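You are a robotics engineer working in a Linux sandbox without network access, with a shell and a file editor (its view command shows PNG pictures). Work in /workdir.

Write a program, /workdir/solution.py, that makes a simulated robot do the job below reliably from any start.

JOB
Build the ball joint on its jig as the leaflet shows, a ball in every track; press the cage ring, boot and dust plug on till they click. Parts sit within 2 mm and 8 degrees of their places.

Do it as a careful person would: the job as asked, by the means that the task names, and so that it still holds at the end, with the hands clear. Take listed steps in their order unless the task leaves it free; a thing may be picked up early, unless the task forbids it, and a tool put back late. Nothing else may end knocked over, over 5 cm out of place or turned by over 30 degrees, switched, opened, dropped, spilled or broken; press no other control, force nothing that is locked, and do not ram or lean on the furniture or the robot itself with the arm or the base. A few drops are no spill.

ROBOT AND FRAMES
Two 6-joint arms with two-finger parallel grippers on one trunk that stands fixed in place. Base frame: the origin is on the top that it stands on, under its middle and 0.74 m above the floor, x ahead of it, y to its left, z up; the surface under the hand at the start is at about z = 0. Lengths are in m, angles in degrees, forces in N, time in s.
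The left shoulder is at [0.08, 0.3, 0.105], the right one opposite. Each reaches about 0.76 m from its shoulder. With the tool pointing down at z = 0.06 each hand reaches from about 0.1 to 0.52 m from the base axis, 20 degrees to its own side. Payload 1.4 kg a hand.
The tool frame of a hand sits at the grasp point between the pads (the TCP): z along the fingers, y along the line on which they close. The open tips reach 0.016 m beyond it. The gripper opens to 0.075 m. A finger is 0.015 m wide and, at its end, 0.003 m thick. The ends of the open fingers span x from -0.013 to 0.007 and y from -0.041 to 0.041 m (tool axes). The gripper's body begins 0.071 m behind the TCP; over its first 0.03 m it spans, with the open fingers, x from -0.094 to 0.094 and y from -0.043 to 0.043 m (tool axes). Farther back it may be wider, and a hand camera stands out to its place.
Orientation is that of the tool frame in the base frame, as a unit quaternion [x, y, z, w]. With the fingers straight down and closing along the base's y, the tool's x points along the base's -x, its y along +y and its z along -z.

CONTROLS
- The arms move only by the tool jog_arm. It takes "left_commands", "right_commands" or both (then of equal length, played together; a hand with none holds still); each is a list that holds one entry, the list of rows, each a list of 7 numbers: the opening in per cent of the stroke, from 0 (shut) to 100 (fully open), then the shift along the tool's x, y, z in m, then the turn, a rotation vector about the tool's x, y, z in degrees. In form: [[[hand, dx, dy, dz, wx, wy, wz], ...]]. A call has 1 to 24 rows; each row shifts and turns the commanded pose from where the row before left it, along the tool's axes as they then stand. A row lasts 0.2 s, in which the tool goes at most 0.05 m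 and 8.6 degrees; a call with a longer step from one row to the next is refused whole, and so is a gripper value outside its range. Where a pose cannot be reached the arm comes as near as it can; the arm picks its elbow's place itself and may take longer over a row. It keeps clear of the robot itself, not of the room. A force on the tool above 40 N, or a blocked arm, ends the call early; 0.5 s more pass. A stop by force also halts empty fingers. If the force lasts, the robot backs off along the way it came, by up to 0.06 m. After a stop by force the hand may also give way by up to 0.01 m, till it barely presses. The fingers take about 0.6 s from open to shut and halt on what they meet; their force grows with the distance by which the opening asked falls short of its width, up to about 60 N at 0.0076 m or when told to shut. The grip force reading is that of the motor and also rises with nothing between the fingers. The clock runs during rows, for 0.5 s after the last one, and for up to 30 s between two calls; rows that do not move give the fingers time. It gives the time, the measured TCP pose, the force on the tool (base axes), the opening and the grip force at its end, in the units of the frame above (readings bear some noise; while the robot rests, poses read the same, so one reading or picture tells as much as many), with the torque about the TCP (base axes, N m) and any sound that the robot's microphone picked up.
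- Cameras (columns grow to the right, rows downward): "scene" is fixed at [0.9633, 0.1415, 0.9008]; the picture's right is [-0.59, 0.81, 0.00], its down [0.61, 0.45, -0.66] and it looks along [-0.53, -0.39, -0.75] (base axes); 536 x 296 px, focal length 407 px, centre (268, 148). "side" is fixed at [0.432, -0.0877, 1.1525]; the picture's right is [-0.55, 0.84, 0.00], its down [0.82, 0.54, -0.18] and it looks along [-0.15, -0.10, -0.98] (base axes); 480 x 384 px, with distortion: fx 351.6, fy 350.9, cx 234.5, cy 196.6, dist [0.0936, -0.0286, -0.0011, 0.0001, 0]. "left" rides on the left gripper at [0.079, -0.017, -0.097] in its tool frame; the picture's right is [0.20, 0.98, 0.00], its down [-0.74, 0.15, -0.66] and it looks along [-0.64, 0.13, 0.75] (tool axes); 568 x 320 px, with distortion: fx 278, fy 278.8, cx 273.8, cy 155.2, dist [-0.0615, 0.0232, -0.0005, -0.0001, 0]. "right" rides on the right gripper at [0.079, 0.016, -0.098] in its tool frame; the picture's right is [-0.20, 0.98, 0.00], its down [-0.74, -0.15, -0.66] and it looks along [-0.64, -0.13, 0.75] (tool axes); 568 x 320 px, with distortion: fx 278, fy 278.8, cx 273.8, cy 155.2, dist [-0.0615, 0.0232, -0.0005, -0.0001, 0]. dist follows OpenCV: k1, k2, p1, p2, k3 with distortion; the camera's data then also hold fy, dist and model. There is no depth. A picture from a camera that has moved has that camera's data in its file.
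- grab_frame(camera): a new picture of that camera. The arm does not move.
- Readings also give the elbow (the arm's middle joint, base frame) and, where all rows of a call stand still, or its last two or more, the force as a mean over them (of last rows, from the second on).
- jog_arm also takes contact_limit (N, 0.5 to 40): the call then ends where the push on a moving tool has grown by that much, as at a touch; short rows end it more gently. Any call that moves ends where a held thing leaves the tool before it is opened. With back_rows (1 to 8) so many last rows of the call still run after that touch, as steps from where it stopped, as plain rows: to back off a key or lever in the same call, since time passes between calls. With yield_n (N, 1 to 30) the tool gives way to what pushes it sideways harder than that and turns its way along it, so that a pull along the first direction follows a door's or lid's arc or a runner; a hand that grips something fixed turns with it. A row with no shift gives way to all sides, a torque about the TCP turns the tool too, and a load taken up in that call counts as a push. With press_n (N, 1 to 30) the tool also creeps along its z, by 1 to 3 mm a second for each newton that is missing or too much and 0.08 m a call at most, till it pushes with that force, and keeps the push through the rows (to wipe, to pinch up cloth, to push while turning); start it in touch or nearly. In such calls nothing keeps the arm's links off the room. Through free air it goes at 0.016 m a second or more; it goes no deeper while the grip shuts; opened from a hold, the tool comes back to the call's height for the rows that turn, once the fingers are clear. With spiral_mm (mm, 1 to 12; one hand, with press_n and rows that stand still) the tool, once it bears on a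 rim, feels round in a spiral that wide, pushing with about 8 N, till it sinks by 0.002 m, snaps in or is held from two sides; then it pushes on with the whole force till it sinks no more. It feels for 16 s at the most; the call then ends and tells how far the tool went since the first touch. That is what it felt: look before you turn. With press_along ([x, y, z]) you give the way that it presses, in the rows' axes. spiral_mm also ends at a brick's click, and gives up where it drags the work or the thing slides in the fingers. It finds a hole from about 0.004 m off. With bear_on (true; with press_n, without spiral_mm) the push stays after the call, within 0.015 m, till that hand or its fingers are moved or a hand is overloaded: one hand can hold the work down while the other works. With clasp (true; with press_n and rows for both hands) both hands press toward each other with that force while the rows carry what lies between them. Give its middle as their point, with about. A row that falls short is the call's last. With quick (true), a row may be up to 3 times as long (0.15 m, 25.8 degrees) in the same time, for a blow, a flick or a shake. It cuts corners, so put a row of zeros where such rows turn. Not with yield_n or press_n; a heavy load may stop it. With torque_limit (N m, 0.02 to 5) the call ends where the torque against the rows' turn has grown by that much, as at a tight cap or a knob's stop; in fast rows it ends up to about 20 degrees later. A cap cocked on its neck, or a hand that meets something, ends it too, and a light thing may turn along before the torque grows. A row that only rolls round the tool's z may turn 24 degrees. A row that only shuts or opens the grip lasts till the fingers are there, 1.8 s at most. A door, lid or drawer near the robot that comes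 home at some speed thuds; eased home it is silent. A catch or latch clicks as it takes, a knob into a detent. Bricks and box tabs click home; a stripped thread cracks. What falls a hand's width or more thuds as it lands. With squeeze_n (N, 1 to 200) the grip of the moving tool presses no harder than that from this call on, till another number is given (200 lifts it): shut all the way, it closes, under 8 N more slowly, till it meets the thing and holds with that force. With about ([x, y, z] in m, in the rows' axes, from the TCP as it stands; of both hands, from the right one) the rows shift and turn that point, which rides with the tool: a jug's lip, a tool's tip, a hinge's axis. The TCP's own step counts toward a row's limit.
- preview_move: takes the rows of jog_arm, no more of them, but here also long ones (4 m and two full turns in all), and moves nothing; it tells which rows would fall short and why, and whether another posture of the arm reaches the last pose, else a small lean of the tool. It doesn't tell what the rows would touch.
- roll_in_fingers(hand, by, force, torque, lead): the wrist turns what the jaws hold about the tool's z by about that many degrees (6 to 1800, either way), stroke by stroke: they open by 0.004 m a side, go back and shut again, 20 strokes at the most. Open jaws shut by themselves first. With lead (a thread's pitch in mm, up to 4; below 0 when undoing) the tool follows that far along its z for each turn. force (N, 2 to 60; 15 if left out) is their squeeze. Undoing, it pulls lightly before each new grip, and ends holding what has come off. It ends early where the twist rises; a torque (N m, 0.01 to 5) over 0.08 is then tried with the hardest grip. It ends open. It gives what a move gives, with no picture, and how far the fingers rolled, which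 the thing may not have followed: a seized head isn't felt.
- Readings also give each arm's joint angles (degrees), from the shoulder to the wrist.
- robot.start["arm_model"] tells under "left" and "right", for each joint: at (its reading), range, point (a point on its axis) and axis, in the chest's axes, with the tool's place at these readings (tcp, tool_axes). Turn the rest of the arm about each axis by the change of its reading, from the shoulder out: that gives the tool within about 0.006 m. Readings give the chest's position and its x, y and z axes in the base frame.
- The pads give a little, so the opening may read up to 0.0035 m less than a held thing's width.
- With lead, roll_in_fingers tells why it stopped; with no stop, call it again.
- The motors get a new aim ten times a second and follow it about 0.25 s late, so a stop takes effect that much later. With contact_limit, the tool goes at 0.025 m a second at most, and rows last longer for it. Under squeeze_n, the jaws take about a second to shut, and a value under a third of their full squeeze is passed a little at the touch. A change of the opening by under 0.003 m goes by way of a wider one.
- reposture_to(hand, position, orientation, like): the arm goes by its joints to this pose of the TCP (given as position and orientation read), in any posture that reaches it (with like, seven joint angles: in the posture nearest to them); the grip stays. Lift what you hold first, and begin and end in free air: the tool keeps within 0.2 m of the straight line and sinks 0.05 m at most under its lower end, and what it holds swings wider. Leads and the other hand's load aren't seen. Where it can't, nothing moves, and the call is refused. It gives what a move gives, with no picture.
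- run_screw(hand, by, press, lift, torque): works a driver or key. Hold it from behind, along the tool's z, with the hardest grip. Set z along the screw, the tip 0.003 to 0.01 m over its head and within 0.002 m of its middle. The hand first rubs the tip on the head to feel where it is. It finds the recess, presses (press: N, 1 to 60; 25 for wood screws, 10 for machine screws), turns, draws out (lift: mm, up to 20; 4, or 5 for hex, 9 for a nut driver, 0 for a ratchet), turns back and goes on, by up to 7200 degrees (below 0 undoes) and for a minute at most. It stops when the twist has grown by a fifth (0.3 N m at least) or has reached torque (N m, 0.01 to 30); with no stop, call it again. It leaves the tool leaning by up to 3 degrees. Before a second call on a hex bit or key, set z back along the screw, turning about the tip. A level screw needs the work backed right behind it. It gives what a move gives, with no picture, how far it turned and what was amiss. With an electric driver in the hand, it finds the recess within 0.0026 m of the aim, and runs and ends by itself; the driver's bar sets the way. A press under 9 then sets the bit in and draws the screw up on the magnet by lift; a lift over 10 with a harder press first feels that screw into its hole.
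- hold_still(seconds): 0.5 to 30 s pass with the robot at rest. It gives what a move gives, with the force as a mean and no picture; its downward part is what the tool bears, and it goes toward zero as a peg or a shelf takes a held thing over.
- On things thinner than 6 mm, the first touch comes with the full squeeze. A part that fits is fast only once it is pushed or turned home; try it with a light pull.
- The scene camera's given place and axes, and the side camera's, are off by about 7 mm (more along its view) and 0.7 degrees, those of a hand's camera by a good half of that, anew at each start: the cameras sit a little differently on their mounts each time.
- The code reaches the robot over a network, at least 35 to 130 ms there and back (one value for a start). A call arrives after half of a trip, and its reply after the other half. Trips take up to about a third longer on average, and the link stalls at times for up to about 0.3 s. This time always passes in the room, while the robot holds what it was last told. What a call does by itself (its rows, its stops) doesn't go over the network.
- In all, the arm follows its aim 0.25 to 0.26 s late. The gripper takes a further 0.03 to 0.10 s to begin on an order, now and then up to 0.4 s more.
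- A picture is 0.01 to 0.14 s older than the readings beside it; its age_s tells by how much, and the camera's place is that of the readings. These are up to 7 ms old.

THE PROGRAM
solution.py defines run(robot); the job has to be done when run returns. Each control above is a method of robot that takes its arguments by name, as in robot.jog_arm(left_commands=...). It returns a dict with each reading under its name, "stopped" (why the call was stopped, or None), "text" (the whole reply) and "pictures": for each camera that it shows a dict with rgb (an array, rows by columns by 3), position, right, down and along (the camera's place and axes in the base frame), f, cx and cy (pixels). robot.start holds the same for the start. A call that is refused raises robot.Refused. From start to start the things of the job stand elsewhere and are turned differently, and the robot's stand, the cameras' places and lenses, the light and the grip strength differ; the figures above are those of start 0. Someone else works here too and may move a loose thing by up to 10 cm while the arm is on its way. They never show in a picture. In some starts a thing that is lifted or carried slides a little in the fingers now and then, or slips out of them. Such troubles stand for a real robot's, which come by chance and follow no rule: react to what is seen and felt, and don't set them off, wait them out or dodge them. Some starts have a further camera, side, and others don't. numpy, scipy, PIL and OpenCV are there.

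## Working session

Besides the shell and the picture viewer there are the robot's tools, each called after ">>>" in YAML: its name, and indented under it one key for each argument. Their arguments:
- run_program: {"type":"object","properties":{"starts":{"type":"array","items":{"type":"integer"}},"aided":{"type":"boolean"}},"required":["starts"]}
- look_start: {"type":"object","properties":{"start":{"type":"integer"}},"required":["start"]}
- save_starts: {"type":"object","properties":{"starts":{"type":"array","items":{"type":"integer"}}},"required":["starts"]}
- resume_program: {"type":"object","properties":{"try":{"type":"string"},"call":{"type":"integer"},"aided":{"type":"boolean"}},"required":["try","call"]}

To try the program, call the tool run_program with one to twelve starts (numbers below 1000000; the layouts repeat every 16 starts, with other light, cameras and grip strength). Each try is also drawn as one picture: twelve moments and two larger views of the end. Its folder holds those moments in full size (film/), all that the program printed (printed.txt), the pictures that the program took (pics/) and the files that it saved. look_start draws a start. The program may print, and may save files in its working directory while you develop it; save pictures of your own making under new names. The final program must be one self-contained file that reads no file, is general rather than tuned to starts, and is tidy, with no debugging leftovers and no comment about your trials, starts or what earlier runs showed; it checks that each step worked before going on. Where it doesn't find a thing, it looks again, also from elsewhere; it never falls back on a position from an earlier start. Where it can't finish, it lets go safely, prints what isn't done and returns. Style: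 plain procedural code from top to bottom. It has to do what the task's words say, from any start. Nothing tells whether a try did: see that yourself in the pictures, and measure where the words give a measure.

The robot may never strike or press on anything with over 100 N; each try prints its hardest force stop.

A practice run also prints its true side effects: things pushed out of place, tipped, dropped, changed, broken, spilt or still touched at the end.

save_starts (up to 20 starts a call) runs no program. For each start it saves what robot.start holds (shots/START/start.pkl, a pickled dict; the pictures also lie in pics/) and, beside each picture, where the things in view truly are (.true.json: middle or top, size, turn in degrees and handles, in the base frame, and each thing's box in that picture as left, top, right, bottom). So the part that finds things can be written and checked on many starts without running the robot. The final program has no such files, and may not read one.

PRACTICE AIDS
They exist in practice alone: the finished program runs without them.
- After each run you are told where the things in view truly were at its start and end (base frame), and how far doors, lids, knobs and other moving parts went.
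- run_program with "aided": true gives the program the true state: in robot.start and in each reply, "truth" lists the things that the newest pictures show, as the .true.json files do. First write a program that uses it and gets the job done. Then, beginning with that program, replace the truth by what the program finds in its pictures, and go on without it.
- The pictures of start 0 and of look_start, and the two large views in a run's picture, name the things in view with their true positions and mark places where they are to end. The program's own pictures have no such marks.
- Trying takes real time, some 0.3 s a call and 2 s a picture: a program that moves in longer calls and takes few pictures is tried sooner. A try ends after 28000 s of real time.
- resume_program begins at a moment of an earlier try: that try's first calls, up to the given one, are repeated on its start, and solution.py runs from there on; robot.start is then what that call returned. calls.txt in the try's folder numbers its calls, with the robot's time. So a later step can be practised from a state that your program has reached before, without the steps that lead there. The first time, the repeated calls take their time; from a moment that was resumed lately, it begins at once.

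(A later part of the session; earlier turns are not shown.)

```bash
cd /workdir; cat src/p04*.py src/p05*.py
```

```text
# ---------------------------------------------------------------- fitting shapes to pictures
#
# A view holds a picture, its lens and the camera's pose; a hand camera's view also holds the tool's
# pose and opening. A thing is a dict with a kind and a pose in the base frame.

def make_view(picture, camera=None):
    if camera is None:
        camera = shift(*picture["position"])
        camera[:3, :3] = Rotation.from_matrix(np.array([picture["right"], picture["down"], picture["along"]]).T).as_matrix()
    rgb = np.ascontiguousarray(picture["rgb"][..., :3])
    tones = np.sqrt(cv2.GaussianBlur(rgb.astype(np.float32), (0, 0), 0.6) + 8) * 16
    gx, gy = cv2.Sobel(tones, -1, 1, 0) / 8, cv2.Sobel(tones, -1, 0, 1) / 8
    energy = (gx * gx + gy * gy).sum(2)
    grain = np.dstack([(gx * gx - gy * gy).sum(2), 2 * (gx * gy).sum(2)]) / (energy + 16)[..., None]
    lens = np.array([[picture["f"], 0, picture["cx"]], [0, picture.get("fy", picture["f"]), picture["cy"]], [0, 0, 1]], float)
    return {"rgb": rgb, "tones": tones, "energy": energy, "grain": grain, "camera": camera, "lens": lens,
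            "distortion": np.array(picture.get("dist", np.zeros(5)), float), "fingers": np.zeros(rgb.shape[:2], bool)}


def project(view, points):
    """Pixels of points in the base frame; far outside the picture for those behind or beside the camera."""
    local = (np.asarray(points) - view["camera"][:3, 3]) @ view["camera"][:3, :3]
    depth = np.maximum(local[..., 2], 1e-3)
    x, y = np.clip(local[..., 0] / depth, -3, 3), np.clip(local[..., 1] / depth, -3, 3)
    k1, k2, p1, p2, k3 = view["distortion"]
    r2 = np.minimum(x * x + y * y, 1.8)
    gain = 1 + r2 * (k1 + r2 * (k2 + r2 * k3))
    u = x * gain + 2 * p1 * x * y + p2 * (r2 + 2 * x * x)
    v = y * gain + p1 * (r2 + 2 * y * y) + 2 * p2 * x * y
    return np.stack([u, v], -1) * view["lens"][[0, 1], [0, 1]] + view["lens"][:2, 2]


def rays(view, pixels):
    flat = cv2.undistortPoints(np.asarray(pixels, float).reshape(-1, 1, 2), view["lens"], view["distortion"])[:, 0]
    along = np.c_[flat, np.ones(len(flat))] @ view["camera"][:3, :3].T
    return along / np.linalg.norm(along, axis=1, keepdims=True)


def on_level(view, pixels, z):
    """Where the pixels' rays meet the height z."""
    along, eye = rays(view, pixels), view["camera"][:3, 3]
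    return eye + along * ((z - eye[2]) / np.minimum(along[:, 2], -1e-3))[:, None]


def sample(image, pixels, smooth=cv2.INTER_LINEAR):
    """Values of an image at pixels given as a table or a grid; 0 outside."""
    grid = np.asarray(pixels, np.float32)
    if grid.ndim == 2:
        return sample(image, grid[:, None], smooth)[:, 0] if len(grid) else np.zeros((0,) + image.shape[2:])
    return cv2.remap(image, grid[..., 0], grid[..., 1], smooth)


def in_picture(view, pixels, border=3):
    return ((pixels >= border) & (pixels <= np.array(view["rgb"].shape[1::-1]) - 1 - border)).all(-1)


def behind_fingers(points, eye, opening, grow=1.2):
    """Which points, given like the eye in the tool frame, the gripper hides."""
    eye, span = eye / MM, (points - eye) / MM
    first = np.clip((14 - eye[0]) / np.minimum(span[:, 0], -1e-6), 0, 1)
    last = np.clip((16 + grow - eye[2]) / np.maximum(span[:, 2], 1e-6), first, 1)
    along = first[:, None] + (last - first)[:, None] * np.linspace(0, 1, 40)
    x, y, z = (eye[i] + along * span[:, i:i + 1] for i in range(3))
    out = abs(y) - opening / MM / 2
    finger = (out > -grow) & (out < np.interp(z, [-53, -10.8, 15.8], [25.5, 7.4, 2.6]) + grow) & (z < 15.9 + grow)
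    finger &= (x < 6 + grow) & (x > -7.3 - 0.86 * (15.8 - z) - 1.5 * grow)
    return (finger | (z < -56) & (x < 14.1) & (abs(y) < 78)).any(1)


def finger_mask(view):
    height, width = view["rgb"].shape[:2]
    pixels = np.dstack(np.meshgrid(np.arange(1, width + 2, 3.0), np.arange(1, height + 2, 3.0)))
    to_tool, eye = inverse(view["tool"]), view["camera"][:3, 3]
    covered = behind_fingers(apply(to_tool, eye + rays(view, pixels)), apply(to_tool, eye), view["opening"])
    return np.kron(covered.reshape(pixels.shape[:2]), np.ones((3, 3), bool))[:height, :width]


def behind_thing(points, eye, thing):
    """Which points a thing hides from the eye."""
    form, to_thing = SHAPES[thing["kind"]], inverse(thing["pose"])
    start = apply(to_thing, points)
    along = apply(to_thing, eye) - start
    along /= np.linalg.norm(along, axis=1, keepdims=True)
    to_middle = [0, 0, form["height"] / 2] - start
    nearest = (to_middle * along).sum(1)
    chord = form["radius"] ** 2 + form["height"] ** 2 / 4 - (to_middle ** 2).sum(1) + nearest ** 2
    half = np.sqrt(np.maximum(chord, 0))
    near = (chord > 0) & (nearest + half > 0)
    first = np.maximum(nearest - half, 1.5 * MM)[near, None]
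    steps = first + ((nearest + half)[near, None] - first) * np.linspace(0, 1, 44) ** 1.4
    x, y, z = ((start[near, i:i + 1] + steps * along[near, i:i + 1]) / MM for i in range(3))
    hidden = np.zeros(len(points), bool)
    hidden[near] = form["solid"](x, y, z).any(1)
    return hidden


def in_sight(view, points, things):
    """Which points lie in the picture and are hidden neither by the gripper nor by the things."""
    eye = view["camera"][:3, 3]
    seen = in_picture(view, project(view, points))
    if "tool" in view:
        to_tool = inverse(view["tool"])
        seen[seen] = ~behind_fingers(apply(to_tool, points[seen]), apply(to_tool, eye), view["opening"])
    for thing in things:
        seen[seen] = ~behind_thing(points[seen], eye, thing)
    return seen


def seen_edges(view, thing, others=(), fixed=()):
    """Visible edges of a thing and of those fixed to it, in the thing's frame."""
    eye, to_thing, found = view["camera"][:3, 3], inverse(thing["pose"]), []
    for member in [thing, *fixed]:
        edges = outline(member["kind"], apply(inverse(member["pose"]), eye))
        edges = edges[in_sight(view, apply(member["pose"], edges[:, :3]), [thing, *fixed, *others])]
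        relative = to_thing @ member["pose"]
        found.append(np.c_[apply(relative, edges[:, :3]), edges[:, 3:] @ relative[:3, :3].T])
    return np.vstack(found)


def edge_pixels(view, pose, edges):
    """Pixels of edge points and the edges' normals there."""
    pixels = project(view, apply(pose, edges[:, :3]))
    along = project(view, apply(pose, edges[:, :3] + 1e-4 * edges[:, 3:])) - pixels
    return pixels, along[:, ::-1] * [-1, 1] / (np.linalg.norm(along, axis=1, keepdims=True) + 1e-12)


def doubled(normals):
    return np.c_[normals[:, 0] ** 2 - normals[:, 1] ** 2, 2 * normals[:, 0] * normals[:, 1]].astype(np.float32)


def agreement(view, pose, edges):
    """How well the picture's edges follow the given ones: 1 at best, about 0 by chance."""
    pixels, normals = edge_pixels(view, pose, edges)
    return float((sample(view["grain"], pixels) * doubled(normals)).sum() / (len(edges) + 4))


def agreement_map(view, pose, edges, reach, grain=None):
    """The agreement for every shift in the picture by up to reach pixels."""
    pixels, normals = edge_pixels(view, pose, edges)
    low = np.floor(pixels.min(0)).astype(int) - 3
    size = np.ceil(pixels.max(0)).astype(int) + 4 - low
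    stencil = np.zeros((size[1], size[0], 2), np.float32)
    cells = np.round(pixels).astype(int) - low
    np.add.at(stencil, (cells[:, 1], cells[:, 0]), doubled(normals))
    window = cv2.warpAffine(view["grain"] if grain is None else grain, np.c_[np.eye(2), reach - low].astype(float),
                            tuple(int(v) for v in size + 2 * reach), flags=cv2.INTER_NEAREST)
    return cv2.matchTemplate(window, cv2.GaussianBlur(stencil, (0, 0), 0.9), cv2.TM_CCORR) / (len(edges) + 4)


def edge_offsets(view, pixels, normals, reach):
    """Distance along each normal to the nearest clear edge, and a weight for it."""
    steps = np.arange(-reach - 1, reach + 1.01, 0.5)
    across = pixels[:, None] + steps[None, :, None] * normals[:, None]
    sideways = (normals[:, ::-1] * [1, -1])[:, None]
    profile = sum(sample(view["tones"], across + k * sideways, cv2.INTER_CUBIC) for k in (-1, 0, 1)) / 3
    profile = profile ** 2 / (2 * profile.mean((1, 2), keepdims=True) + 1)
    slope = np.linalg.norm(profile[:, 2:] - profile[:, :-2], axis=2)
    before, here, after, steps = slope[:, :-2], slope[:, 1:-1], slope[:, 2:], steps[2:-2]
    merit = np.where((here >= before) & (here > after), np.sqrt(here) * np.exp(-(steps / reach) ** 2), 0)
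    best = np.arange(len(pixels)), merit.argmax(1)
    fine = 0.25 * (before[best] - after[best]) / np.minimum(before[best] - 2 * here[best] + after[best], -1e-6)
    found = (merit[best] > 0) & in_picture(view, pixels, reach + 2)
    return np.where(found, steps[best[1]] + fine, 0), found * here[best] ** 2 / (here[best] ** 2 + 36)


def pixel_slopes(view, pose, points):
    """Change of the points' pixels with a small step of the pose: (points, 2, 6)."""
    pixels = project(view, apply(pose, points))
    return np.stack([project(view, apply(pose @ step_to_pose(step), points)) - pixels for step in np.eye(6) * 1e-6], -1) * 1e6


def refine(view, pose, edges, guess, covariance, reaches=(3, 2.5, 2, 1.5, 1.5)):
    """Pull the pose onto the picture's edges. Also gives what the picture alone says: information and pull."""
    stiffness = np.linalg.inv(covariance)
    for reach in reaches:
        pixels, normals = edge_pixels(view, pose, edges)
        offsets, weights = edge_offsets(view, pixels, normals, reach)
        slopes = (pixel_slopes(view, pose, edges[:, :3]) * normals[:, :, None]).sum(1)
        weights = weights / 0.3 ** 2 * min(1.0, 60 / max(weights.sum(), 1))
        away, step = pose_to_step(inverse(guess) @ pose), np.zeros(6)
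        for _ in range(5):
            robust = weights / (1 + ((offsets - slopes @ step) / (reach / 3.5)) ** 2)
            information, pull = slopes.T @ (robust[:, None] * slopes), slopes.T @ (robust * offsets)
            step = np.linalg.solve(information + stiffness, pull - stiffness @ away)
        pose = pose @ step_to_pose(step)
    return pose, information, pull - information @ step


def locate(view, thing, covariance, others=(), fixed=(), variants=None):
    """Fit a thing near its pose, which is uncertain by the covariance (in the thing's own frame).

    The search also starts from each variant, a pose relative to the thing's. Gives the best fit with its
    score, or None if too little of the thing is in sight.
    """
    guess, form = thing["pose"], SHAPES[thing["kind"]]
    middle = np.array([[0, 0, form["height"] / 2]])
    grain = view["grain"] * ~view["fingers"][..., None] if thing.get("place") != "hand" else view["grain"]

    def edges_at(pose):
        carried = [dict(member, pose=pose @ inverse(guess) @ member["pose"]) for member in fixed]
        return seen_edges(view, dict(thing, pose=pose), others, carried)

    starts = []
    for variant in [np.eye(4)] if variants is None else variants:
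        pose = guess @ variant
        edges = edges_at(pose)
        if len(edges) < 12:
            continue
        slopes = pixel_slopes(view, guess, middle)[0]
        scatter = slopes @ covariance @ slopes.T + 0.5 * np.eye(2)
        reach = int(np.clip(3 * np.sqrt(np.linalg.eigvalsh(scatter)[1]), 2, 110))
        shifts = np.dstack(np.meshgrid(*[np.arange(-reach, reach + 1.0)] * 2))
        surprise = (shifts @ np.linalg.inv(scatter) * shifts).sum(2)
        merit = agreement_map(view, pose, edges, reach, grain) - 0.006 * surprise
        moved = shifts.reshape(-1, 2)[merit.argmax()]
        target, gain = project(view, apply(guess, middle))[0] + moved, covariance @ slopes.T @ np.linalg.inv(scatter)
        step = gain @ moved
        for _ in range(3):
            step = step + gain @ (target - project(view, apply(guess @ step_to_pose(step), middle))[0])
        starts.append((merit.max(), guess @ step_to_pose(step) @ variant, guess @ variant))
    best = None
    for _, pose, origin in sorted(starts, key=lambda start: -start[0])[:3]:
        for reaches in ((4, 3, 3), (2.5, 2, 1.5, 1.5)):
            edges = edges_at(pose)
            if len(edges) < 12:
                break
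            to_origin = adjoint(inverse(origin) @ guess)
            pose, information, pull = refine(view, pose, edges, origin, to_origin @ covariance @ to_origin.T, reaches)
        else:
            fit = {"pose": pose, "information": information, "pull": pull, "edges": edges, "points": len(edges),
                   "score": agreement(view, pose, edges)}
            if best is None or fit["score"] > best["score"]:
                best = fit
    return best


def adjoint(pose):
    """Matrix that carries a small step from a pose's own frame into its parent's."""
    matrix, (x, y, z) = np.kron(np.eye(2), pose[:3, :3]), pose[:3, 3]
    matrix[:3, 3:] = np.array([[0, -z, y], [z, 0, -x], [-y, x, 0]]) @ pose[:3, :3]
    return matrix


def headings(kind, step=6 * DEG):
    """Variants that try every heading in which a shape looks different."""
    period = SHAPES[kind]["period"]
    return list(turn("z", np.arange(-period / 2, period / 2 - 1e-6, step))) if period else None


# ---------------------------------------------------------------- correcting the arms' readings
#
# One Kalman filter holds, for each arm, the error of each joint reading (a lasting offset, a passing
# one and the play) and the error of its camera's mount, and besides these the jig's place.

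MOUNTS = {"left": (78.56, -16.32, -97.38, -34.35, -27.97, 74.69), "right": (78.65, 16.21, -98.46, -29.52, -36.22, 96.81)}
FIRST_ERROR = {"left": 0, "right": 24}
JIG_PLACE = slice(48, 51)
OFFSET_SPREAD = np.array([1.0, 1.0, 1.2, 2.5, 2.5, 3.5]) * DEG
PASSING_SPREAD = np.array([0.13, 0.15, 0.17, 0.25, 0.35, 0.2]) * DEG
PLAY = np.array([0.04, 0.03, 0.03, 0.08, 0.1, 0.03]) * DEG


def errors_of(hand, group):
    """Where an arm's offsets (0), passing offsets (1), play (2) or mount error (3) lie in the filter's state."""
    return slice(FIRST_ERROR[hand] + 6 * group, FIRST_ERROR[hand] + 6 * group + 6)


def start_filter(job):
    job["state"] = np.r_[np.tile(np.r_[np.zeros(12), PLAY, np.zeros(6)], 2), np.zeros(3)]
    arm = np.r_[OFFSET_SPREAD, PASSING_SPREAD, np.full(6, 0.08 * DEG), np.full(3, 4 * MM), np.full(3, 0.25 * DEG)]
    job["covariance"] = np.diag(np.r_[arm, arm, 15 * MM, 15 * MM, 3 * DEG] ** 2)


def joint_errors(job, hand, state=None, slack=None):
    state = job["state"] if state is None else state
    slack = job[hand]["slack"] if slack is None else slack
    return state[errors_of(hand, 0)] + state[errors_of(hand, 1)] - state[errors_of(hand, 2)] * slack


def true_joints(job, hand, state=None):
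    return job[hand]["joints"] + joint_errors(job, hand, state)


def true_tool(job, hand, state=None):
    return tool_pose(hand, true_joints(job, hand, state))


def mount(job, hand, state=None):
    """The camera's pose in the tool frame."""
    error = (job["state"] if state is None else state)[errors_of(hand, 3)]
    return step_to_pose(np.array(MOUNTS[hand]) * np.r_[[MM] * 3, [DEG] * 3] + np.r_[error[:3], 0, 0, 0]) @ step_to_pose(np.r_[0, 0, 0, error[3:]])


def jig_pose(job, state=None):
    x, y, heading = (job["state"] if state is None else state)[JIG_PLACE]
    return shift(x, y) @ turn("z", heading)


def let_drift(job, hand, travel):
    """The passing offsets are forgotten as the joints travel."""
    kept = np.exp(-(travel + 0.3 * travel.max()) / (25 * DEG))
    scale = np.ones(len(job["state"]))
    scale[errors_of(hand, 1)] = kept
    job["state"] = job["state"] * scale
    job["covariance"] = job["covariance"] * np.outer(scale, scale)
    job["covariance"][errors_of(hand, 1), errors_of(hand, 1)] += np.diag((1 - kept ** 2) * PASSING_SPREAD ** 2)


def state_slopes(relative, state):
    """Change of a pose, given as a function of the filter's state, with that state."""
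    back = inverse(relative(state))
    return np.array([pose_to_step(back @ relative(state + step)) for step in np.eye(len(state)) * 1e-6]).T * 1e6


def seen_by(job, hand, placed):
    """A thing's pose in the camera's frame as a function of the state; placed gives it in the base frame."""
    return lambda state: inverse(true_tool(job, hand, state) @ mount(job, hand, state)) @ placed(state)


def uncertainty(job, relative):
    slopes = state_slopes(relative, job["state"])
    return slopes @ job["covariance"] @ slopes.T


def learn(job, view, fit, relative, floor):
    """Take a fit into the filter; floor is the covariance of what no picture can tell better."""
    measured = inverse(view["camera"]) @ fit["pose"]
    soften = np.linalg.inv(np.eye(6) + fit["information"] @ floor)
    information, pull = soften @ fit["information"], soften @ fit["pull"]
    before, state, stiffness = job["state"], job["state"], np.linalg.inv(job["covariance"])
    for _ in range(3):
        slopes = state_slopes(relative, state)
        miss = pose_to_step(inverse(measured) @ relative(state))
        total = stiffness + slopes.T @ information @ slopes
        state = state + np.linalg.solve(total, slopes.T @ (pull - information @ miss) - stiffness @ (state - before))
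    job["state"], job["covariance"] = state, np.linalg.inv(total)
    place_view(job, view)


def place_view(job, view):
    """Give a hand camera's view, taken in the arm's present posture, its best known pose."""
    view["joints"], view["tool"] = true_joints(job, view["hand"]), true_tool(job, view["hand"])
    view["camera"] = view["tool"] @ mount(job, view["hand"])


def look(job, hand):
    """A new view from a hand's camera."""
    reply = job["robot"].grab_frame(camera=hand)
    job["heard"] += str(reply.get("heard") or "")
    view = make_view(reply["pictures"][hand], np.eye(4))
    view.update(hand=hand, opening=job[hand]["opening"])
    place_view(job, view)
    view["fingers"] = finger_mask(view)
    return view


def learn_mount(job, hand):
    """Find where the camera truly sits from the open fingers in its picture."""
    view = look(job, hand)
    tool, edges, best = view["tool"], finger_edges(hand, view["opening"]), (-1.0, None)
    for depth in np.arange(-12, 13, 3) * MM:
        pose = shift(*(view["camera"][:3, 2] * depth)) @ tool
        merit = agreement_map(view, pose, edges, 36)
        row, column = np.unravel_index(merit.argmax(), merit.shape)
        aside = view["camera"][:3, :2] @ [column - 36, row - 36] * (0.112 + depth) / view["lens"][0, 0]
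        if merit.max() > best[0]:
            best = merit.max(), shift(*aside) @ pose

    def relative(state):
        return inverse(mount(job, hand, state))
    pose, information, pull = refine(view, best[1], edges, tool, uncertainty(job, relative), (5, 4, 3, 2, 1.5, 1.5))
    if agreement(view, pose, edges) < 0.5:
        return False
    learn(job, view, {"pose": pose, "information": information, "pull": pull}, relative, spread(0.15, 0.1))
    return True
```

```bash
cd /workdir; cat src/p06*.py src/p07*.py
```

```text
# ---------------------------------------------------------------- moving an arm
#
# A joint follows its command like a spring with friction. So each command leads the wanted angle by
# the friction in the direction of travel, by what the wanted push bends the joint, and by a bias that
# is learnt from where the joint came to rest.

FRICTION = np.array([0.3, 0.62, 0.47, 0.6, 0.52, 0.42]) * DEG
STIFFNESS = np.array([80.0, 80.0, 80.0, 10.0, 10.0, 10.0])
WEIGHTS = {"outer race": 4.2, "inner race": 2.0, "boot": 0.8}
FAST, GENTLE, SLOW = 0.04, 0.02, 0.008


def read_joints(hand, reply):
    pose = tool_pose(hand, np.delete(reply[hand + "_joint angles"], 2) * DEG)
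    pose[:3, 3] = reply[hand + "_position"]
    return joints_for(hand, pose)


def start_arms(job):
    for hand in SIDE:
        joints = read_joints(hand, job["robot"].start)
        job[hand] = {"joints": joints, "command": joints, "bias": np.zeros(6), "slack": np.zeros(6), "lead": np.zeros(6),
                     "grip": 100.0, "held": None, "parked": False}
    take_readings(job, job["robot"].start)


def take_readings(job, reply):
    job["heard"] += str(reply.get("heard") or "")
    for hand in SIDE:
        arm, joints = job[hand], read_joints(hand, reply)
        travel = joints - arm["joints"]
        let_drift(job, hand, abs(travel))
        arm.update(joints=joints, slack=np.clip(arm["slack"] + travel / (0.15 * DEG), -1, 1), opening=reply[hand + "_opening"])


def jacobian(hand, joints):
    """Motion of the tool (shift and turn in base axes) with each joint."""
    poses = tool_pose(hand, joints + np.vstack([np.zeros(6), np.eye(6) * 1e-6]))
    turns = Rotation.from_matrix(poses[1:, :3, :3] @ poses[0, :3, :3].T).as_rotvec()
    return np.c_[poses[1:, :3, 3] - poses[0, :3, 3], turns].T * 1e6


def weight(hand, joints, thing):
    """The wrench with which the tool holds a thing up."""
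    if thing is None or not thing["borne"]:
        return np.zeros(6)
    force = np.array([0, 0, WEIGHTS.get(thing["kind"], 0.0)])
    return np.r_[force, np.cross(tool_pose(hand, joints)[:3, :3] @ thing["in_tool"][:3, 3], force)]


def filled(corners, step=3 * DEG):
    """Postures at short steps along joint angles from corner to corner."""
    return np.vstack([np.linspace(a, b, int(abs(b - a).max() / step) + 2)[:-1] for a, b in zip(corners, corners[1:])] + [corners[-1]])


def send_commands(job, hand, stretches, pace, rest=0):
    """Lead the arm's command through stretches of joint angles."""
    arm, stops = job[hand], [job[hand]["command"]]
    for stretch in stretches:
        dense = filled(np.vstack([stops[-1], stretch]), 1.5 * DEG)
        poses = tool_pose(hand, dense)
        turned = Rotation.from_matrix(poses[1:, :3, :3] @ poses[:-1, :3, :3].transpose(0, 2, 1)).magnitude()
        turned = np.maximum(turned, abs(np.diff(dense, axis=0)).max(1)) / min(8 * DEG, 5 * pace)
        effort = np.r_[0, np.cumsum(np.maximum(np.linalg.norm(np.diff(poses[:, :3, 3], axis=0), axis=1) / pace, turned))]
        marks = np.linspace(0, effort[-1], int(effort[-1]) + 2)[1:]
        stops += list(np.array([np.interp(marks, effort, angles) for angles in dense.T]).T)
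    stops += [stops[-1]] * rest
    poses = tool_pose(hand, np.array(stops))
    steps = [pose_to_step(inverse(a) @ b) for a, b in zip(poses, poses[1:])]
    rows = [[float(v) for v in np.r_[arm["grip"], step[:3], step[3:] / DEG]] for step in steps]
    for first in range(0, len(rows), 24):
        reply = job["robot"].jog_arm(**{hand + "_commands": [rows[first:first + 24]]})
        take_readings(job, reply)
        arm["command"] = stops[min(first + 24, len(rows))]
        if reply["stopped"] or "out of reach" in reply["text"]:
            arm.update(command=arm["joints"] + arm["bias"], lead=np.zeros(6))
            raise Mishap("the %s arm was stopped (%s)" % (hand, reply["stopped"] or "out of reach"))


def follow(job, hand, path, pace, push=None):
    """Go along a path of true joint angles; in touch with something, push is the force with which to bear down on it."""
    arm = job[hand]
    lead, furthest, commands = arm["lead"].copy(), true_joints(job, hand), []
    for joints in path:
        moves = abs(joints - furthest) > 0.06 * DEG
        lead, furthest = np.where(moves, np.sign(joints - furthest), lead), np.where(moves, joints, furthest)
        errors = joint_errors(job, hand, slack=np.where(abs(lead) == 1, lead, arm["slack"]))
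        wrench = weight(hand, joints, arm["held"]) - [0, 0, push or 0, 0, 0, 0]
        commands.append(joints - errors + arm["bias"] + FRICTION * lead + jacobian(hand, joints).T @ wrench / STIFFNESS)
        if len(commands) == 1:
            take_up = arm["command"] + 0.8 * FRICTION * (lead - arm["lead"])
    before = arm["joints"]
    send_commands(job, hand, [take_up, commands] if len(path) > 1 else [commands], pace)
    moved = abs(arm["joints"] - before) > 0.08 * DEG
    arm["lead"], arm["slack"] = lead, np.where(moved & (len(path) > 1) & (abs(lead) == 1), lead, arm["slack"])
    if push is None:
        miss = path[-1] - true_joints(job, hand)
        arm["bias"] = arm["bias"] + np.where(moved, 0.35, np.where(miss * lead > 0, 0.7, 0)) * miss


def straight_path(hand, start, end):
    """Joint angles along the straight way between two tool poses."""
    step = pose_to_step(inverse(start) @ end)
    count = int(max(np.linalg.norm(step[:3]) / (6 * MM), np.linalg.norm(step[3:]) / (4 * DEG))) + 1
    return joints_for(hand, np.array([start @ step_to_pose(step * k / count) for k in range(1, count + 1)]))


def set_grip(job, hand, opening):
    job[hand]["grip"] = float(np.clip(opening / STROKE * 100, 0, 100))
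    send_commands(job, hand, [], SLOW, rest=1)


def settle(job, hand, pose, tolerance=0.6 * MM, tries=5):
    """Correct what is left between the tool and a pose near by, in free air."""
    for _ in range(tries):
        joints, tool = true_joints(job, hand), true_tool(job, hand)
        miss = pose[:3, 3] - tool[:3, 3]
        turned = np.linalg.norm(pose_to_step(inverse(tool) @ pose)[3:]) > 0.6 * DEG
        if not turned and np.linalg.norm(miss * [1, 1, 0.5]) < tolerance:
            return
        if turned:
            joints = joints_for(hand, pose)
        else:
            joints[:3] += np.linalg.solve(jacobian(hand, joints)[:3, :3], miss)
        if joint_room(joints) < 0:
            raise Mishap("a pose is out of the %s arm's reach" % hand)
        follow(job, hand, [joints], SLOW)


# ---------------------------------------------------------------- keeping clear of things
#
# The chart is a grid over the bench, square to the jig, that marks where bare bench has been seen.
# Whatever else lies in front of the jig or beside it counts as low clutter. Whatever lies behind it
# counts as a leaflet, whose face leans back from the last bare place, and then comes the wall.

CELL, CHART_SIZE = 0.004, 401
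LEAFLET_LINE, WALL_LINE, LEAFLET_SLOPE = 0.17, 0.47, 1.75
CLUTTER, BOOT_HIGH = 0.04, 0.075
LEVELS = np.array([CLUTTER, BOOT_HIGH, 0.11, 0.15, 0.19, 0.23, 0.275, 2.0])
MARGIN = 0.012


def start_chart(job):
    steps = (np.arange(CHART_SIZE) - CHART_SIZE // 2) * CELL
    local = np.dstack([*np.meshgrid(steps, steps, indexing="ij"), np.zeros((CHART_SIZE, CHART_SIZE))])
    job["chart"] = {"local": local, "bare": np.zeros((CHART_SIZE, CHART_SIZE), bool)}
    chart_obstacles(job)


def chart_obstacles(job):
    """For each level, the distance of each cell from what may stand that high; below 0 inside."""
    chart = job["chart"]
    depth, clear, points = chart["local"][..., 0], chart["bare"].copy(), apply(jig_pose(job), chart["local"])[..., :2]
    for thing in standing(job):
        clear |= np.linalg.norm(points - thing["pose"][:2, 3], axis=2) < SHAPES[thing["kind"]]["radius"] + 8 * MM
    covered = ndimage.binary_opening(~clear, np.ones((3, 3)), border_value=1)
    by_arms = np.min([np.linalg.norm(points - shoulder(hand)[:2], axis=2) for hand in SIDE], 0) < 0.11
    wide = ndimage.binary_opening(covered & (depth > LEAFLET_LINE) & ~by_arms, np.ones((12, 5)))
    front = np.where(wide, depth, np.inf).min(0)
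    leaflet = np.where((depth >= front) & ~by_arms, np.clip((depth - front) * LEAFLET_SLOPE, CLUTTER + MM, 0.27), 0)
    boots = [thing for thing in job["things"] if thing["kind"] == "boot"]
    high = covered & ((np.linalg.norm(chart["local"], axis=2) > 0.5) | (not boots))
    for boot in boots:
        high |= (np.linalg.norm(points - boot["pose"][:2, 3], axis=2) < 0.145) & (boot["place"] == "bench")
    tall = np.where(depth > WALL_LINE, 2.0, leaflet)
    layers = [covered] + [tall > below for below in LEVELS[:-1]] + [high]
    chart["distances"] = np.dstack([cv2.distanceTransform(np.uint8(~layer), cv2.DIST_L2, 5).clip(0, 999)
                                    - cv2.distanceTransform(np.uint8(layer), cv2.DIST_L2, 5) for layer in layers]) * CELL


def chart_cells(job, points):
    cells = np.round(apply(inverse(jig_pose(job)), points)[..., :2] / CELL).astype(int) + CHART_SIZE // 2
    return tuple(np.moveaxis(np.clip(cells, 0, CHART_SIZE - 1), -1, 0))


def standing(job):
    return [thing for thing in job["things"] if thing["place"] != "hand"]


def upright_distance(aside, above):
    """Distance from an upright body, given how far a point is beside it and above it."""
    return np.hypot(np.maximum(aside, 0), np.maximum(above, 0)) + np.minimum(np.maximum(aside, above), 0)


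def load_spheres(thing):
    """Spheres in the tool frame that enclose a held thing."""
    if thing is None:
        return None
    spheres, bottom = [], 0.0
    for _, _, radius, top in SHAPES[thing["kind"]]["hull"]:
        size = min(radius, (top - bottom) / 2)
        count = int(np.ceil(np.pi * (radius - size) / size)) + 1
        angles = np.arange(count) * 2 * np.pi / count
        spheres += [((radius - size) * np.cos(a), (radius - size) * np.sin(a), (top + bottom) / 2, size * 1.15) for a in angles]
        bottom = top
    return np.c_[apply(thing["in_tool"], np.array(spheres)[:, :3]), np.array(spheres)[:, 3]]


def gaps(job, hand, joints, opening, held=None, skip=()):
    """Clearance of each posture (rows) from each obstacle (columns).

    The columns begin with the charted clutter, the room that moved things may take up, and the other arm.
    """
    middles, radii, link = arm_spheres(hand, joints, opening, load_spheres(held))
    heights, outer = middles[..., 2], link > 0

    def from_spheres(others, sizes, which):
        between = np.linalg.norm(middles[:, which, None] - others[..., None, :, :], axis=3)
        return (between - radii[which, None] - sizes).min((1, 2))

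    def from_cylinders(cylinders):
        x, y, radius, top = np.array(cylinders).T
        aside = np.hypot(middles[:, outer, :1] - x, middles[:, outer, 1:2] - y) - radius
        return (upright_distance(aside, heights[:, outer, None] - top) - radii[outer, None]).min((1, 2))

    if "chart" in job:
        aside = job["chart"]["distances"][chart_cells(job, middles)]
        apart = upright_distance(aside, heights[..., None] - np.r_[LEVELS, BOOT_HIGH]) - radii[:, None]
        columns = [apart[:, outer, 0].min(1), np.minimum(apart[..., -1], heights - radii - CLUTTER)[:, outer].min(1),
                   apart[:, :, 1:-2].min((1, 2)), apart[..., -2].min(1)]
    else:
        columns = [(heights - radii - BOOT_HIGH)[:, outer].min(1)] * 2
    other = OTHER[hand]
    other_middles, other_radii, _ = arm_spheres(other, true_joints(job, other), job[other]["opening"])
    pole = beads((0, 0, 60, 32), (-200, 0, 560, 45), 16)
    columns.insert(2, from_spheres(other_middles[0], other_radii + (0.01 if "calibrated" in job[other] else 0.02), link >= 0))
    columns += [(heights - radii).min(1) + MARGIN,
                from_spheres(pole[:, :3], pole[:, 3], link >= 0),
                from_spheres(middles[:, link == 0], radii[link == 0] - MARGIN, link == 3),
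                from_cylinders([(0, 0, 0.052, 0.05)] + [(*shoulder(side)[:2], 0.045, 0.15) for side in SIDE])]
    for thing in standing(job):
        if not any(thing is skipped for skipped in skip):
            hull = SHAPES[thing["kind"]]["hull"]
            columns.append(from_cylinders(np.c_[apply(thing["pose"], hull[:, :3] * [1, 1, 0])[:, :2], hull[:, 2], hull[:, 3] + thing["pose"][2, 3]]))
    return np.array(columns).T


def is_clear(job, hand, corners):
    """Whether a route keeps its margin, or at least gains room from its two ends on."""
    path = filled(corners)
    if joint_room(path).min() < min(DEG, joint_room(path[[0, -1]]).min() - 1e-6):
        return False
    room = gaps(job, hand, path, job[hand]["opening"], job[hand]["held"])
    gone = np.r_[0, np.cumsum(np.linalg.norm(np.diff(tool_pose(hand, path)[:, :3, 3], axis=0), axis=1))][:, None]
    gain = np.where(np.arange(room.shape[1]) < 2, 0.25, np.where(room[0] < -0.02, 0.0, 0.06))
    return bool((room >= np.minimum(MARGIN, np.minimum(room[0] + gain * gone, room[-1] + gain * (gone[-1] - gone)) - 2 * MM)).all())


def raised(hand, joints, height):
    """Posture with the tool at least that high, drawn toward the shoulder as far as that takes."""
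    pose = tool_pose(hand, joints)
    inward = np.r_[(shoulder(hand) - pose[:3, 3])[:2], 0]
    for part in np.arange(0, 0.5, 0.05):
        lifted = joints_for(hand, shift(*(inward * part + [0, 0, max(height - pose[2, 3], 0)])) @ pose)
        if joint_room(lifted) > 2 * DEG:
            return lifted
    return joints


def route(job, hand, goal, effort=150):
    """Corners of a clear way from the arm's posture to the goal; None if none is found."""
    start = true_joints(job, hand)
    if is_clear(job, hand, [start, goal]):
        return [start, goal]
    for height in (0.06, 0.075, 0.09, 0.11, 0.13, 0.15, 0.17):
        corners = [start, raised(hand, start, height), raised(hand, goal, height), goal]
        if is_clear(job, hand, corners):
            return corners
    ends = [raised(hand, joints, tool_pose(hand, joints)[2, 3] + 0.04) for joints in (start, goal)]
    bank = job[hand]["bank"]
    detour = (abs(bank - start) + abs(bank - goal)) @ [2, 1.5, 1.5, 1, 1, 0.4]
    for k, via in enumerate(bank[np.argsort(detour * job["dice"].uniform(1, 1.5, len(bank)))[:effort]]):
        corners = [start, *ends[:1][:k % 2], via, *ends[1:][:k // 2 % 2], goal]
        if is_clear(job, hand, corners):
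            return corners
    return None


def travel(job, hand, goal, pace=FAST, effort=150):
    """Move to a posture by a clear way; False if there is none."""
    corners = route(job, hand, goal, effort)
    if corners is None:
        return False
    for start, end in zip(corners, corners[1:]):
        if abs(end - start).max() > 1e-6:
            follow(job, hand, filled([start, end])[1:], pace)
    return True


def posture_bank(job, hand, count=9000):
    """Many postures with the hand well above the bench, to look from and to pass through."""
    radius, bearing, height, heading, pitch = job["dice"].uniform(
        [0.12, -np.pi, 0.085, -110 * DEG, -25 * DEG], [0.52, np.pi, 0.21, 110 * DEG, 25 * DEG], (count, 5)).T
    poses = pointing(bearing + heading, pitch)
    poses[:, :3, 3] = np.c_[shoulder(hand)[:2] + radius[:, None] * np.c_[np.cos(bearing), np.sin(bearing)], height]
    joints = joints_for(hand, poses)
    return joints[joint_room(joints) > 7 * DEG]
```

```bash
cd /workdir; cat src/p08*.py
```

```text
# ---------------------------------------------------------------- finding the jig

NEARLY_SHUT = 0.003
JIG_FLOOR = spread(0.15, 0.12)


def bird_view(view, image, corner, size, z, cell):
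    """An image of the view as seen from above at the height z; rows run along x, columns along y."""
    x, y = np.meshgrid(corner[0] + np.arange(size[0]) * cell, corner[1] + np.arange(size[1]) * cell, indexing="ij")
    return sample(image, project(view, np.dstack([x, y, np.full(x.shape, z)])))


def peaks(scores, count, apart):
    """Cells of the highest local maxima."""
    cells = np.argwhere((scores == ndimage.maximum_filter(scores, apart)) & (scores > 0))
    return cells[np.argsort(-scores[tuple(cells.T)])[:count]]


def blue_plates(views):
    """Poses, up to a quarter turn, at which the views show something like the jig's blue plate; best first."""
    corner, cell, seen = np.array([-0.3, -0.7]), 0.004, 0
    for view in views:
        red, green, blue = cv2.split(view["rgb"].astype(np.float32))
        seen = seen + bird_view(view, np.float32((blue > 1.35 * red) & (blue > 1.1 * green) & (blue > 45)), corner, (300, 350), 0.01, cell)
    x, y = np.meshgrid(*[np.arange(-28, 29) * cell] * 2, indexing="ij")
    angles, scores = np.arange(0, 90, 5) * DEG, []
    for a in angles:
        edge = np.maximum(abs(x * np.cos(a) + y * np.sin(a)), abs(y * np.cos(a) - x * np.sin(a)))
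        plate, middle, round_it = (edge < 0.059) & (np.hypot(x, y) > 0.043), np.hypot(x, y) < 0.03, (edge > 0.064) & (edge < 0.085)
        scores.append(cv2.filter2D(seen, -1, np.float32(plate / plate.sum() - 0.7 * middle / middle.sum() - round_it / round_it.sum())))
    best, which = np.max(scores, 0), np.argmax(scores, 0)
    poses = [shift(*(corner + found * cell)) @ turn("z", angles[which[tuple(found)]])
             for found in peaks(best, 4, 61) if best[tuple(found)] > 0.12]
    return [pose for pose in poses if min(np.linalg.norm(pose[:3, 3] - shoulder(hand)) for hand in SIDE) < 0.6]


def label_contrast(view, pose):
    """How much less blue the plate is where its label belongs than on the opposite side."""
    strip = np.array([(x, y, 10) for x in (-52, -50, -48) for y in range(-26, 27, 4)]) * MM
    shares = []
    for points in (apply(pose, strip), apply(pose, strip * [-1, 1, 1])):
        points = points[in_sight(view, points, [{"kind": "jig", "pose": pose}])]
        red, _, blue = sample(view["rgb"], project(view, points)).astype(float).T
        shares.append(np.mean(blue > 1.35 * red + 8) if len(points) > 8 else 0.5)
    return shares[1] - shares[0]


def refresh(job):
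    """Bring the things' poses up to date; they are kept relative to the jig, or to the tool that holds them."""
    for thing in job["things"]:
        thing["pose"] = true_tool(job, thing["hand"]) @ thing["in_tool"] if thing["place"] == "hand" else jig_pose(job) @ thing["from_jig"]


def set_pose(job, thing, pose):
    thing.update(pose=pose, from_jig=inverse(jig_pose(job)) @ pose)
    return thing


def sightings(job, hand, postures, points):
    """Which points each posture's camera has in its picture beside the shut fingers, their distances and steepness."""
    cameras = tool_pose(hand, postures) @ mount(job, hand)
    offsets = points - cameras[:, None, :3, 3]
    lens = job[hand]["lens"]
    pixels = project(lens, offsets @ cameras[:, :3, :3])
    distances = np.linalg.norm(offsets, axis=2)
    seen = in_picture(lens, pixels, 16) & (sample(lens["blind"], pixels, cv2.INTER_NEAREST) == 0)
    return seen, distances, -offsets[..., 2] / distances


def go_to_best(job, hand, postures, merits, tries=25):
    """Move to the best of the postures that is free and can be reached."""
    order = np.argsort(-merits)[:400]
    order = order[merits[order] > 0]
    if len(order):
        free = gaps(job, hand, postures[order], job[hand]["opening"], job[hand]["held"]).min(1) > MARGIN
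        for index in order[free][:tries]:
            if travel(job, hand, postures[index], effort=20):
                return True
    return False


def jig_merits(job, hand, postures, pose):
    """How well each posture shows a jig at this pose."""
    marks = np.array([(x, y, 10) for x in (-62, 0, 62) for y in (-62, 0, 62)] + [(0, 0, 50)]) * MM
    seen, distances, steepness = sightings(job, hand, postures, apply(pose, marks))
    return seen.mean(1) ** 4 * np.minimum(steepness[:, 4], 0.8) / np.maximum(distances[:, 4], 0.2)


def check_jig(job, hand, view=None, variants=None):
    """Correct the readings by the jig, with what is mounted on it, in a picture."""
    view = look(job, hand) if view is None else view
    refresh(job)
    jig, relative = job["things"][0], seen_by(job, hand, lambda state: jig_pose(job, state))
    mounted = [thing for thing in job["things"][1:] if thing["place"] == "jig"]
    others = [thing for thing in job["things"] if thing["place"] != "jig"]
    fit = locate(view, jig, uncertainty(job, relative) + JIG_FLOOR, others, mounted, variants)
    note(job, "jig", view, fit)
    if fit is None or fit["score"] < 0.5 or fit["points"] < 60:
        return False
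    learn(job, view, fit, relative, JIG_FLOOR)
    refresh(job)
    return True


def recognise_jig(job, hand):
    """Look for the jig in a new picture of this hand and take its place into the filter."""
    view, best = look(job, hand), (0.0, None)
    for rough in blue_plates([view]):
        for quarter in turn("z", np.arange(2) * np.pi / 2):
            fit = locate(view, {"kind": "jig", "pose": rough @ quarter}, spread((5, 5, 10), (3, 3, 4)), variants=list(turn("z", np.arange(-6, 7, 3) * DEG)))
            if fit is not None and fit["score"] > 0.58 and fit["points"] > 200:
                contrast = label_contrast(view, fit["pose"])
                note(job, "recognise %.2f" % contrast, view, fit)
                if abs(contrast) > 0.3 and fit["score"] + abs(contrast) > best[0]:
                    best = fit["score"] + abs(contrast), fit["pose"] @ turn("z", np.pi * (contrast < 0))
    if best[1] is None:
        return False
    job["state"][JIG_PLACE] = best[1][0, 3], best[1][1, 3], yaw_of(best[1])
    job["things"] = [{"kind": "jig", "place": "jig", "from_jig": np.eye(4)}]
    return check_jig(job, hand, view, list(turn("z", np.arange(-4, 5, 2) * DEG)))


def wake(job, hand):
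    """Get an arm ready for use: find its camera's mount and shut the fingers, so that they hide little."""
    arm = job[hand]
    if "bank" in arm:
        return
    set_grip(job, hand, STROKE)
    if not any(learn_mount(job, hand) for _ in range(2)):
        print("the %s camera did not find its fingers; going on with its nominal place" % hand)
    set_grip(job, hand, NEARLY_SHUT)
    view = look(job, hand)
    arm["lens"] = dict(view, camera=np.eye(4), blind=cv2.dilate(np.uint8(view["fingers"]), np.ones((15, 15))))
    arm["bank"] = posture_bank(job, hand)


def tucked_postures(job, hand):
    """Postures drawn in toward the shoulder along the arm's present bearing, which are safe before anything is known."""
    now = true_tool(job, hand)[:3, 3]
    bearing, poses = np.arctan2(*(now - shoulder(hand))[1::-1]), []
    for radius in (0.14, 0.17, 0.2, 0.24):
        for heading in np.arange(-110, 111, 10) * DEG:
            for pitch in np.arange(-30, 21, 10) * DEG:
                place = shoulder(hand)[:2] + radius * np.array([np.cos(bearing), np.sin(bearing)])
                poses.append(shift(*place, 0.16) @ pointing(bearing + heading, pitch))
    postures = joints_for(hand, np.array(poses))
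    return postures[(joint_room(postures) > 5 * DEG) & (postures[:, 1] > -35 * DEG)]


def find_jig(job):
    """Find the jig roughly with the fixed cameras, then closely with a hand; else look all round with both."""
    robot = job["robot"]
    fixed = [name for name in robot.start["pictures"] if name not in SIDE]
    pictures = [robot.start["pictures"][name] for name in fixed]
    for attempt in range(3):
        places = blue_plates([make_view(picture) for picture in pictures])
        if attempt:
            places += [shift(x, y) for x, y in ((0.3, 0.0), (0.28, 0.25), (0.28, -0.25), (0.45, 0.12), (0.45, -0.12))]
        for place in places:
            hands = sorted(SIDE, key=lambda hand: np.linalg.norm(place[:3, 3] - shoulder(hand)))
            for hand in hands[:1 + min(attempt, 1)]:
                wake(job, hand)
                postures = tucked_postures(job, hand)
                merits = jig_merits(job, hand, postures, place) * job["dice"].uniform(1, 1 + attempt, len(postures))
                if go_to_best(job, hand, postures, merits + 1e-6) and recognise_jig(job, hand):
                    return hand
        pictures = [robot.grab_frame(camera=name)["pictures"][name] for name in fixed]
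    raise Trouble("the jig was not found")


def calibrate(job, hand, count=5):
    """Look at the jig from postures that differ much, till the arm's errors are known; gives the views."""
    wake(job, hand)
    arm, views, looked_from = job[hand], [], []
    for _ in range(2 * count):
        novelty = np.ones(len(arm["bank"]))
        for earlier in looked_from:
            novelty = np.minimum(novelty, np.linalg.norm((arm["bank"] - earlier) * [1, 1, 1, 1, 1, 0.6], axis=1) / 1.5)
        if not go_to_best(job, hand, arm["bank"], novelty * np.sqrt(jig_merits(job, hand, arm["bank"], jig_pose(job)))):
            break
        looked_from.append(true_joints(job, hand))
        view = look(job, hand)
        if check_jig(job, hand, view, list(turn("z", np.arange(-6, 7, 3) * DEG)) if len(views) < 2 else None):
            views.append((view, inverse(jig_pose(job))))
        if len(views) == count:
            break
    if len(views) < 2:
        raise Trouble("the %s camera could not make out the jig" % hand)
    arm["calibrated"] = True
    return [dict(view, camera=jig_pose(job) @ to_jig @ view["camera"], tool=jig_pose(job) @ to_jig @ view["tool"]) for view, to_jig in views]


def note(job, what, view, fit):
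    if "note" in job:
        job["note"](what, view, fit)
```

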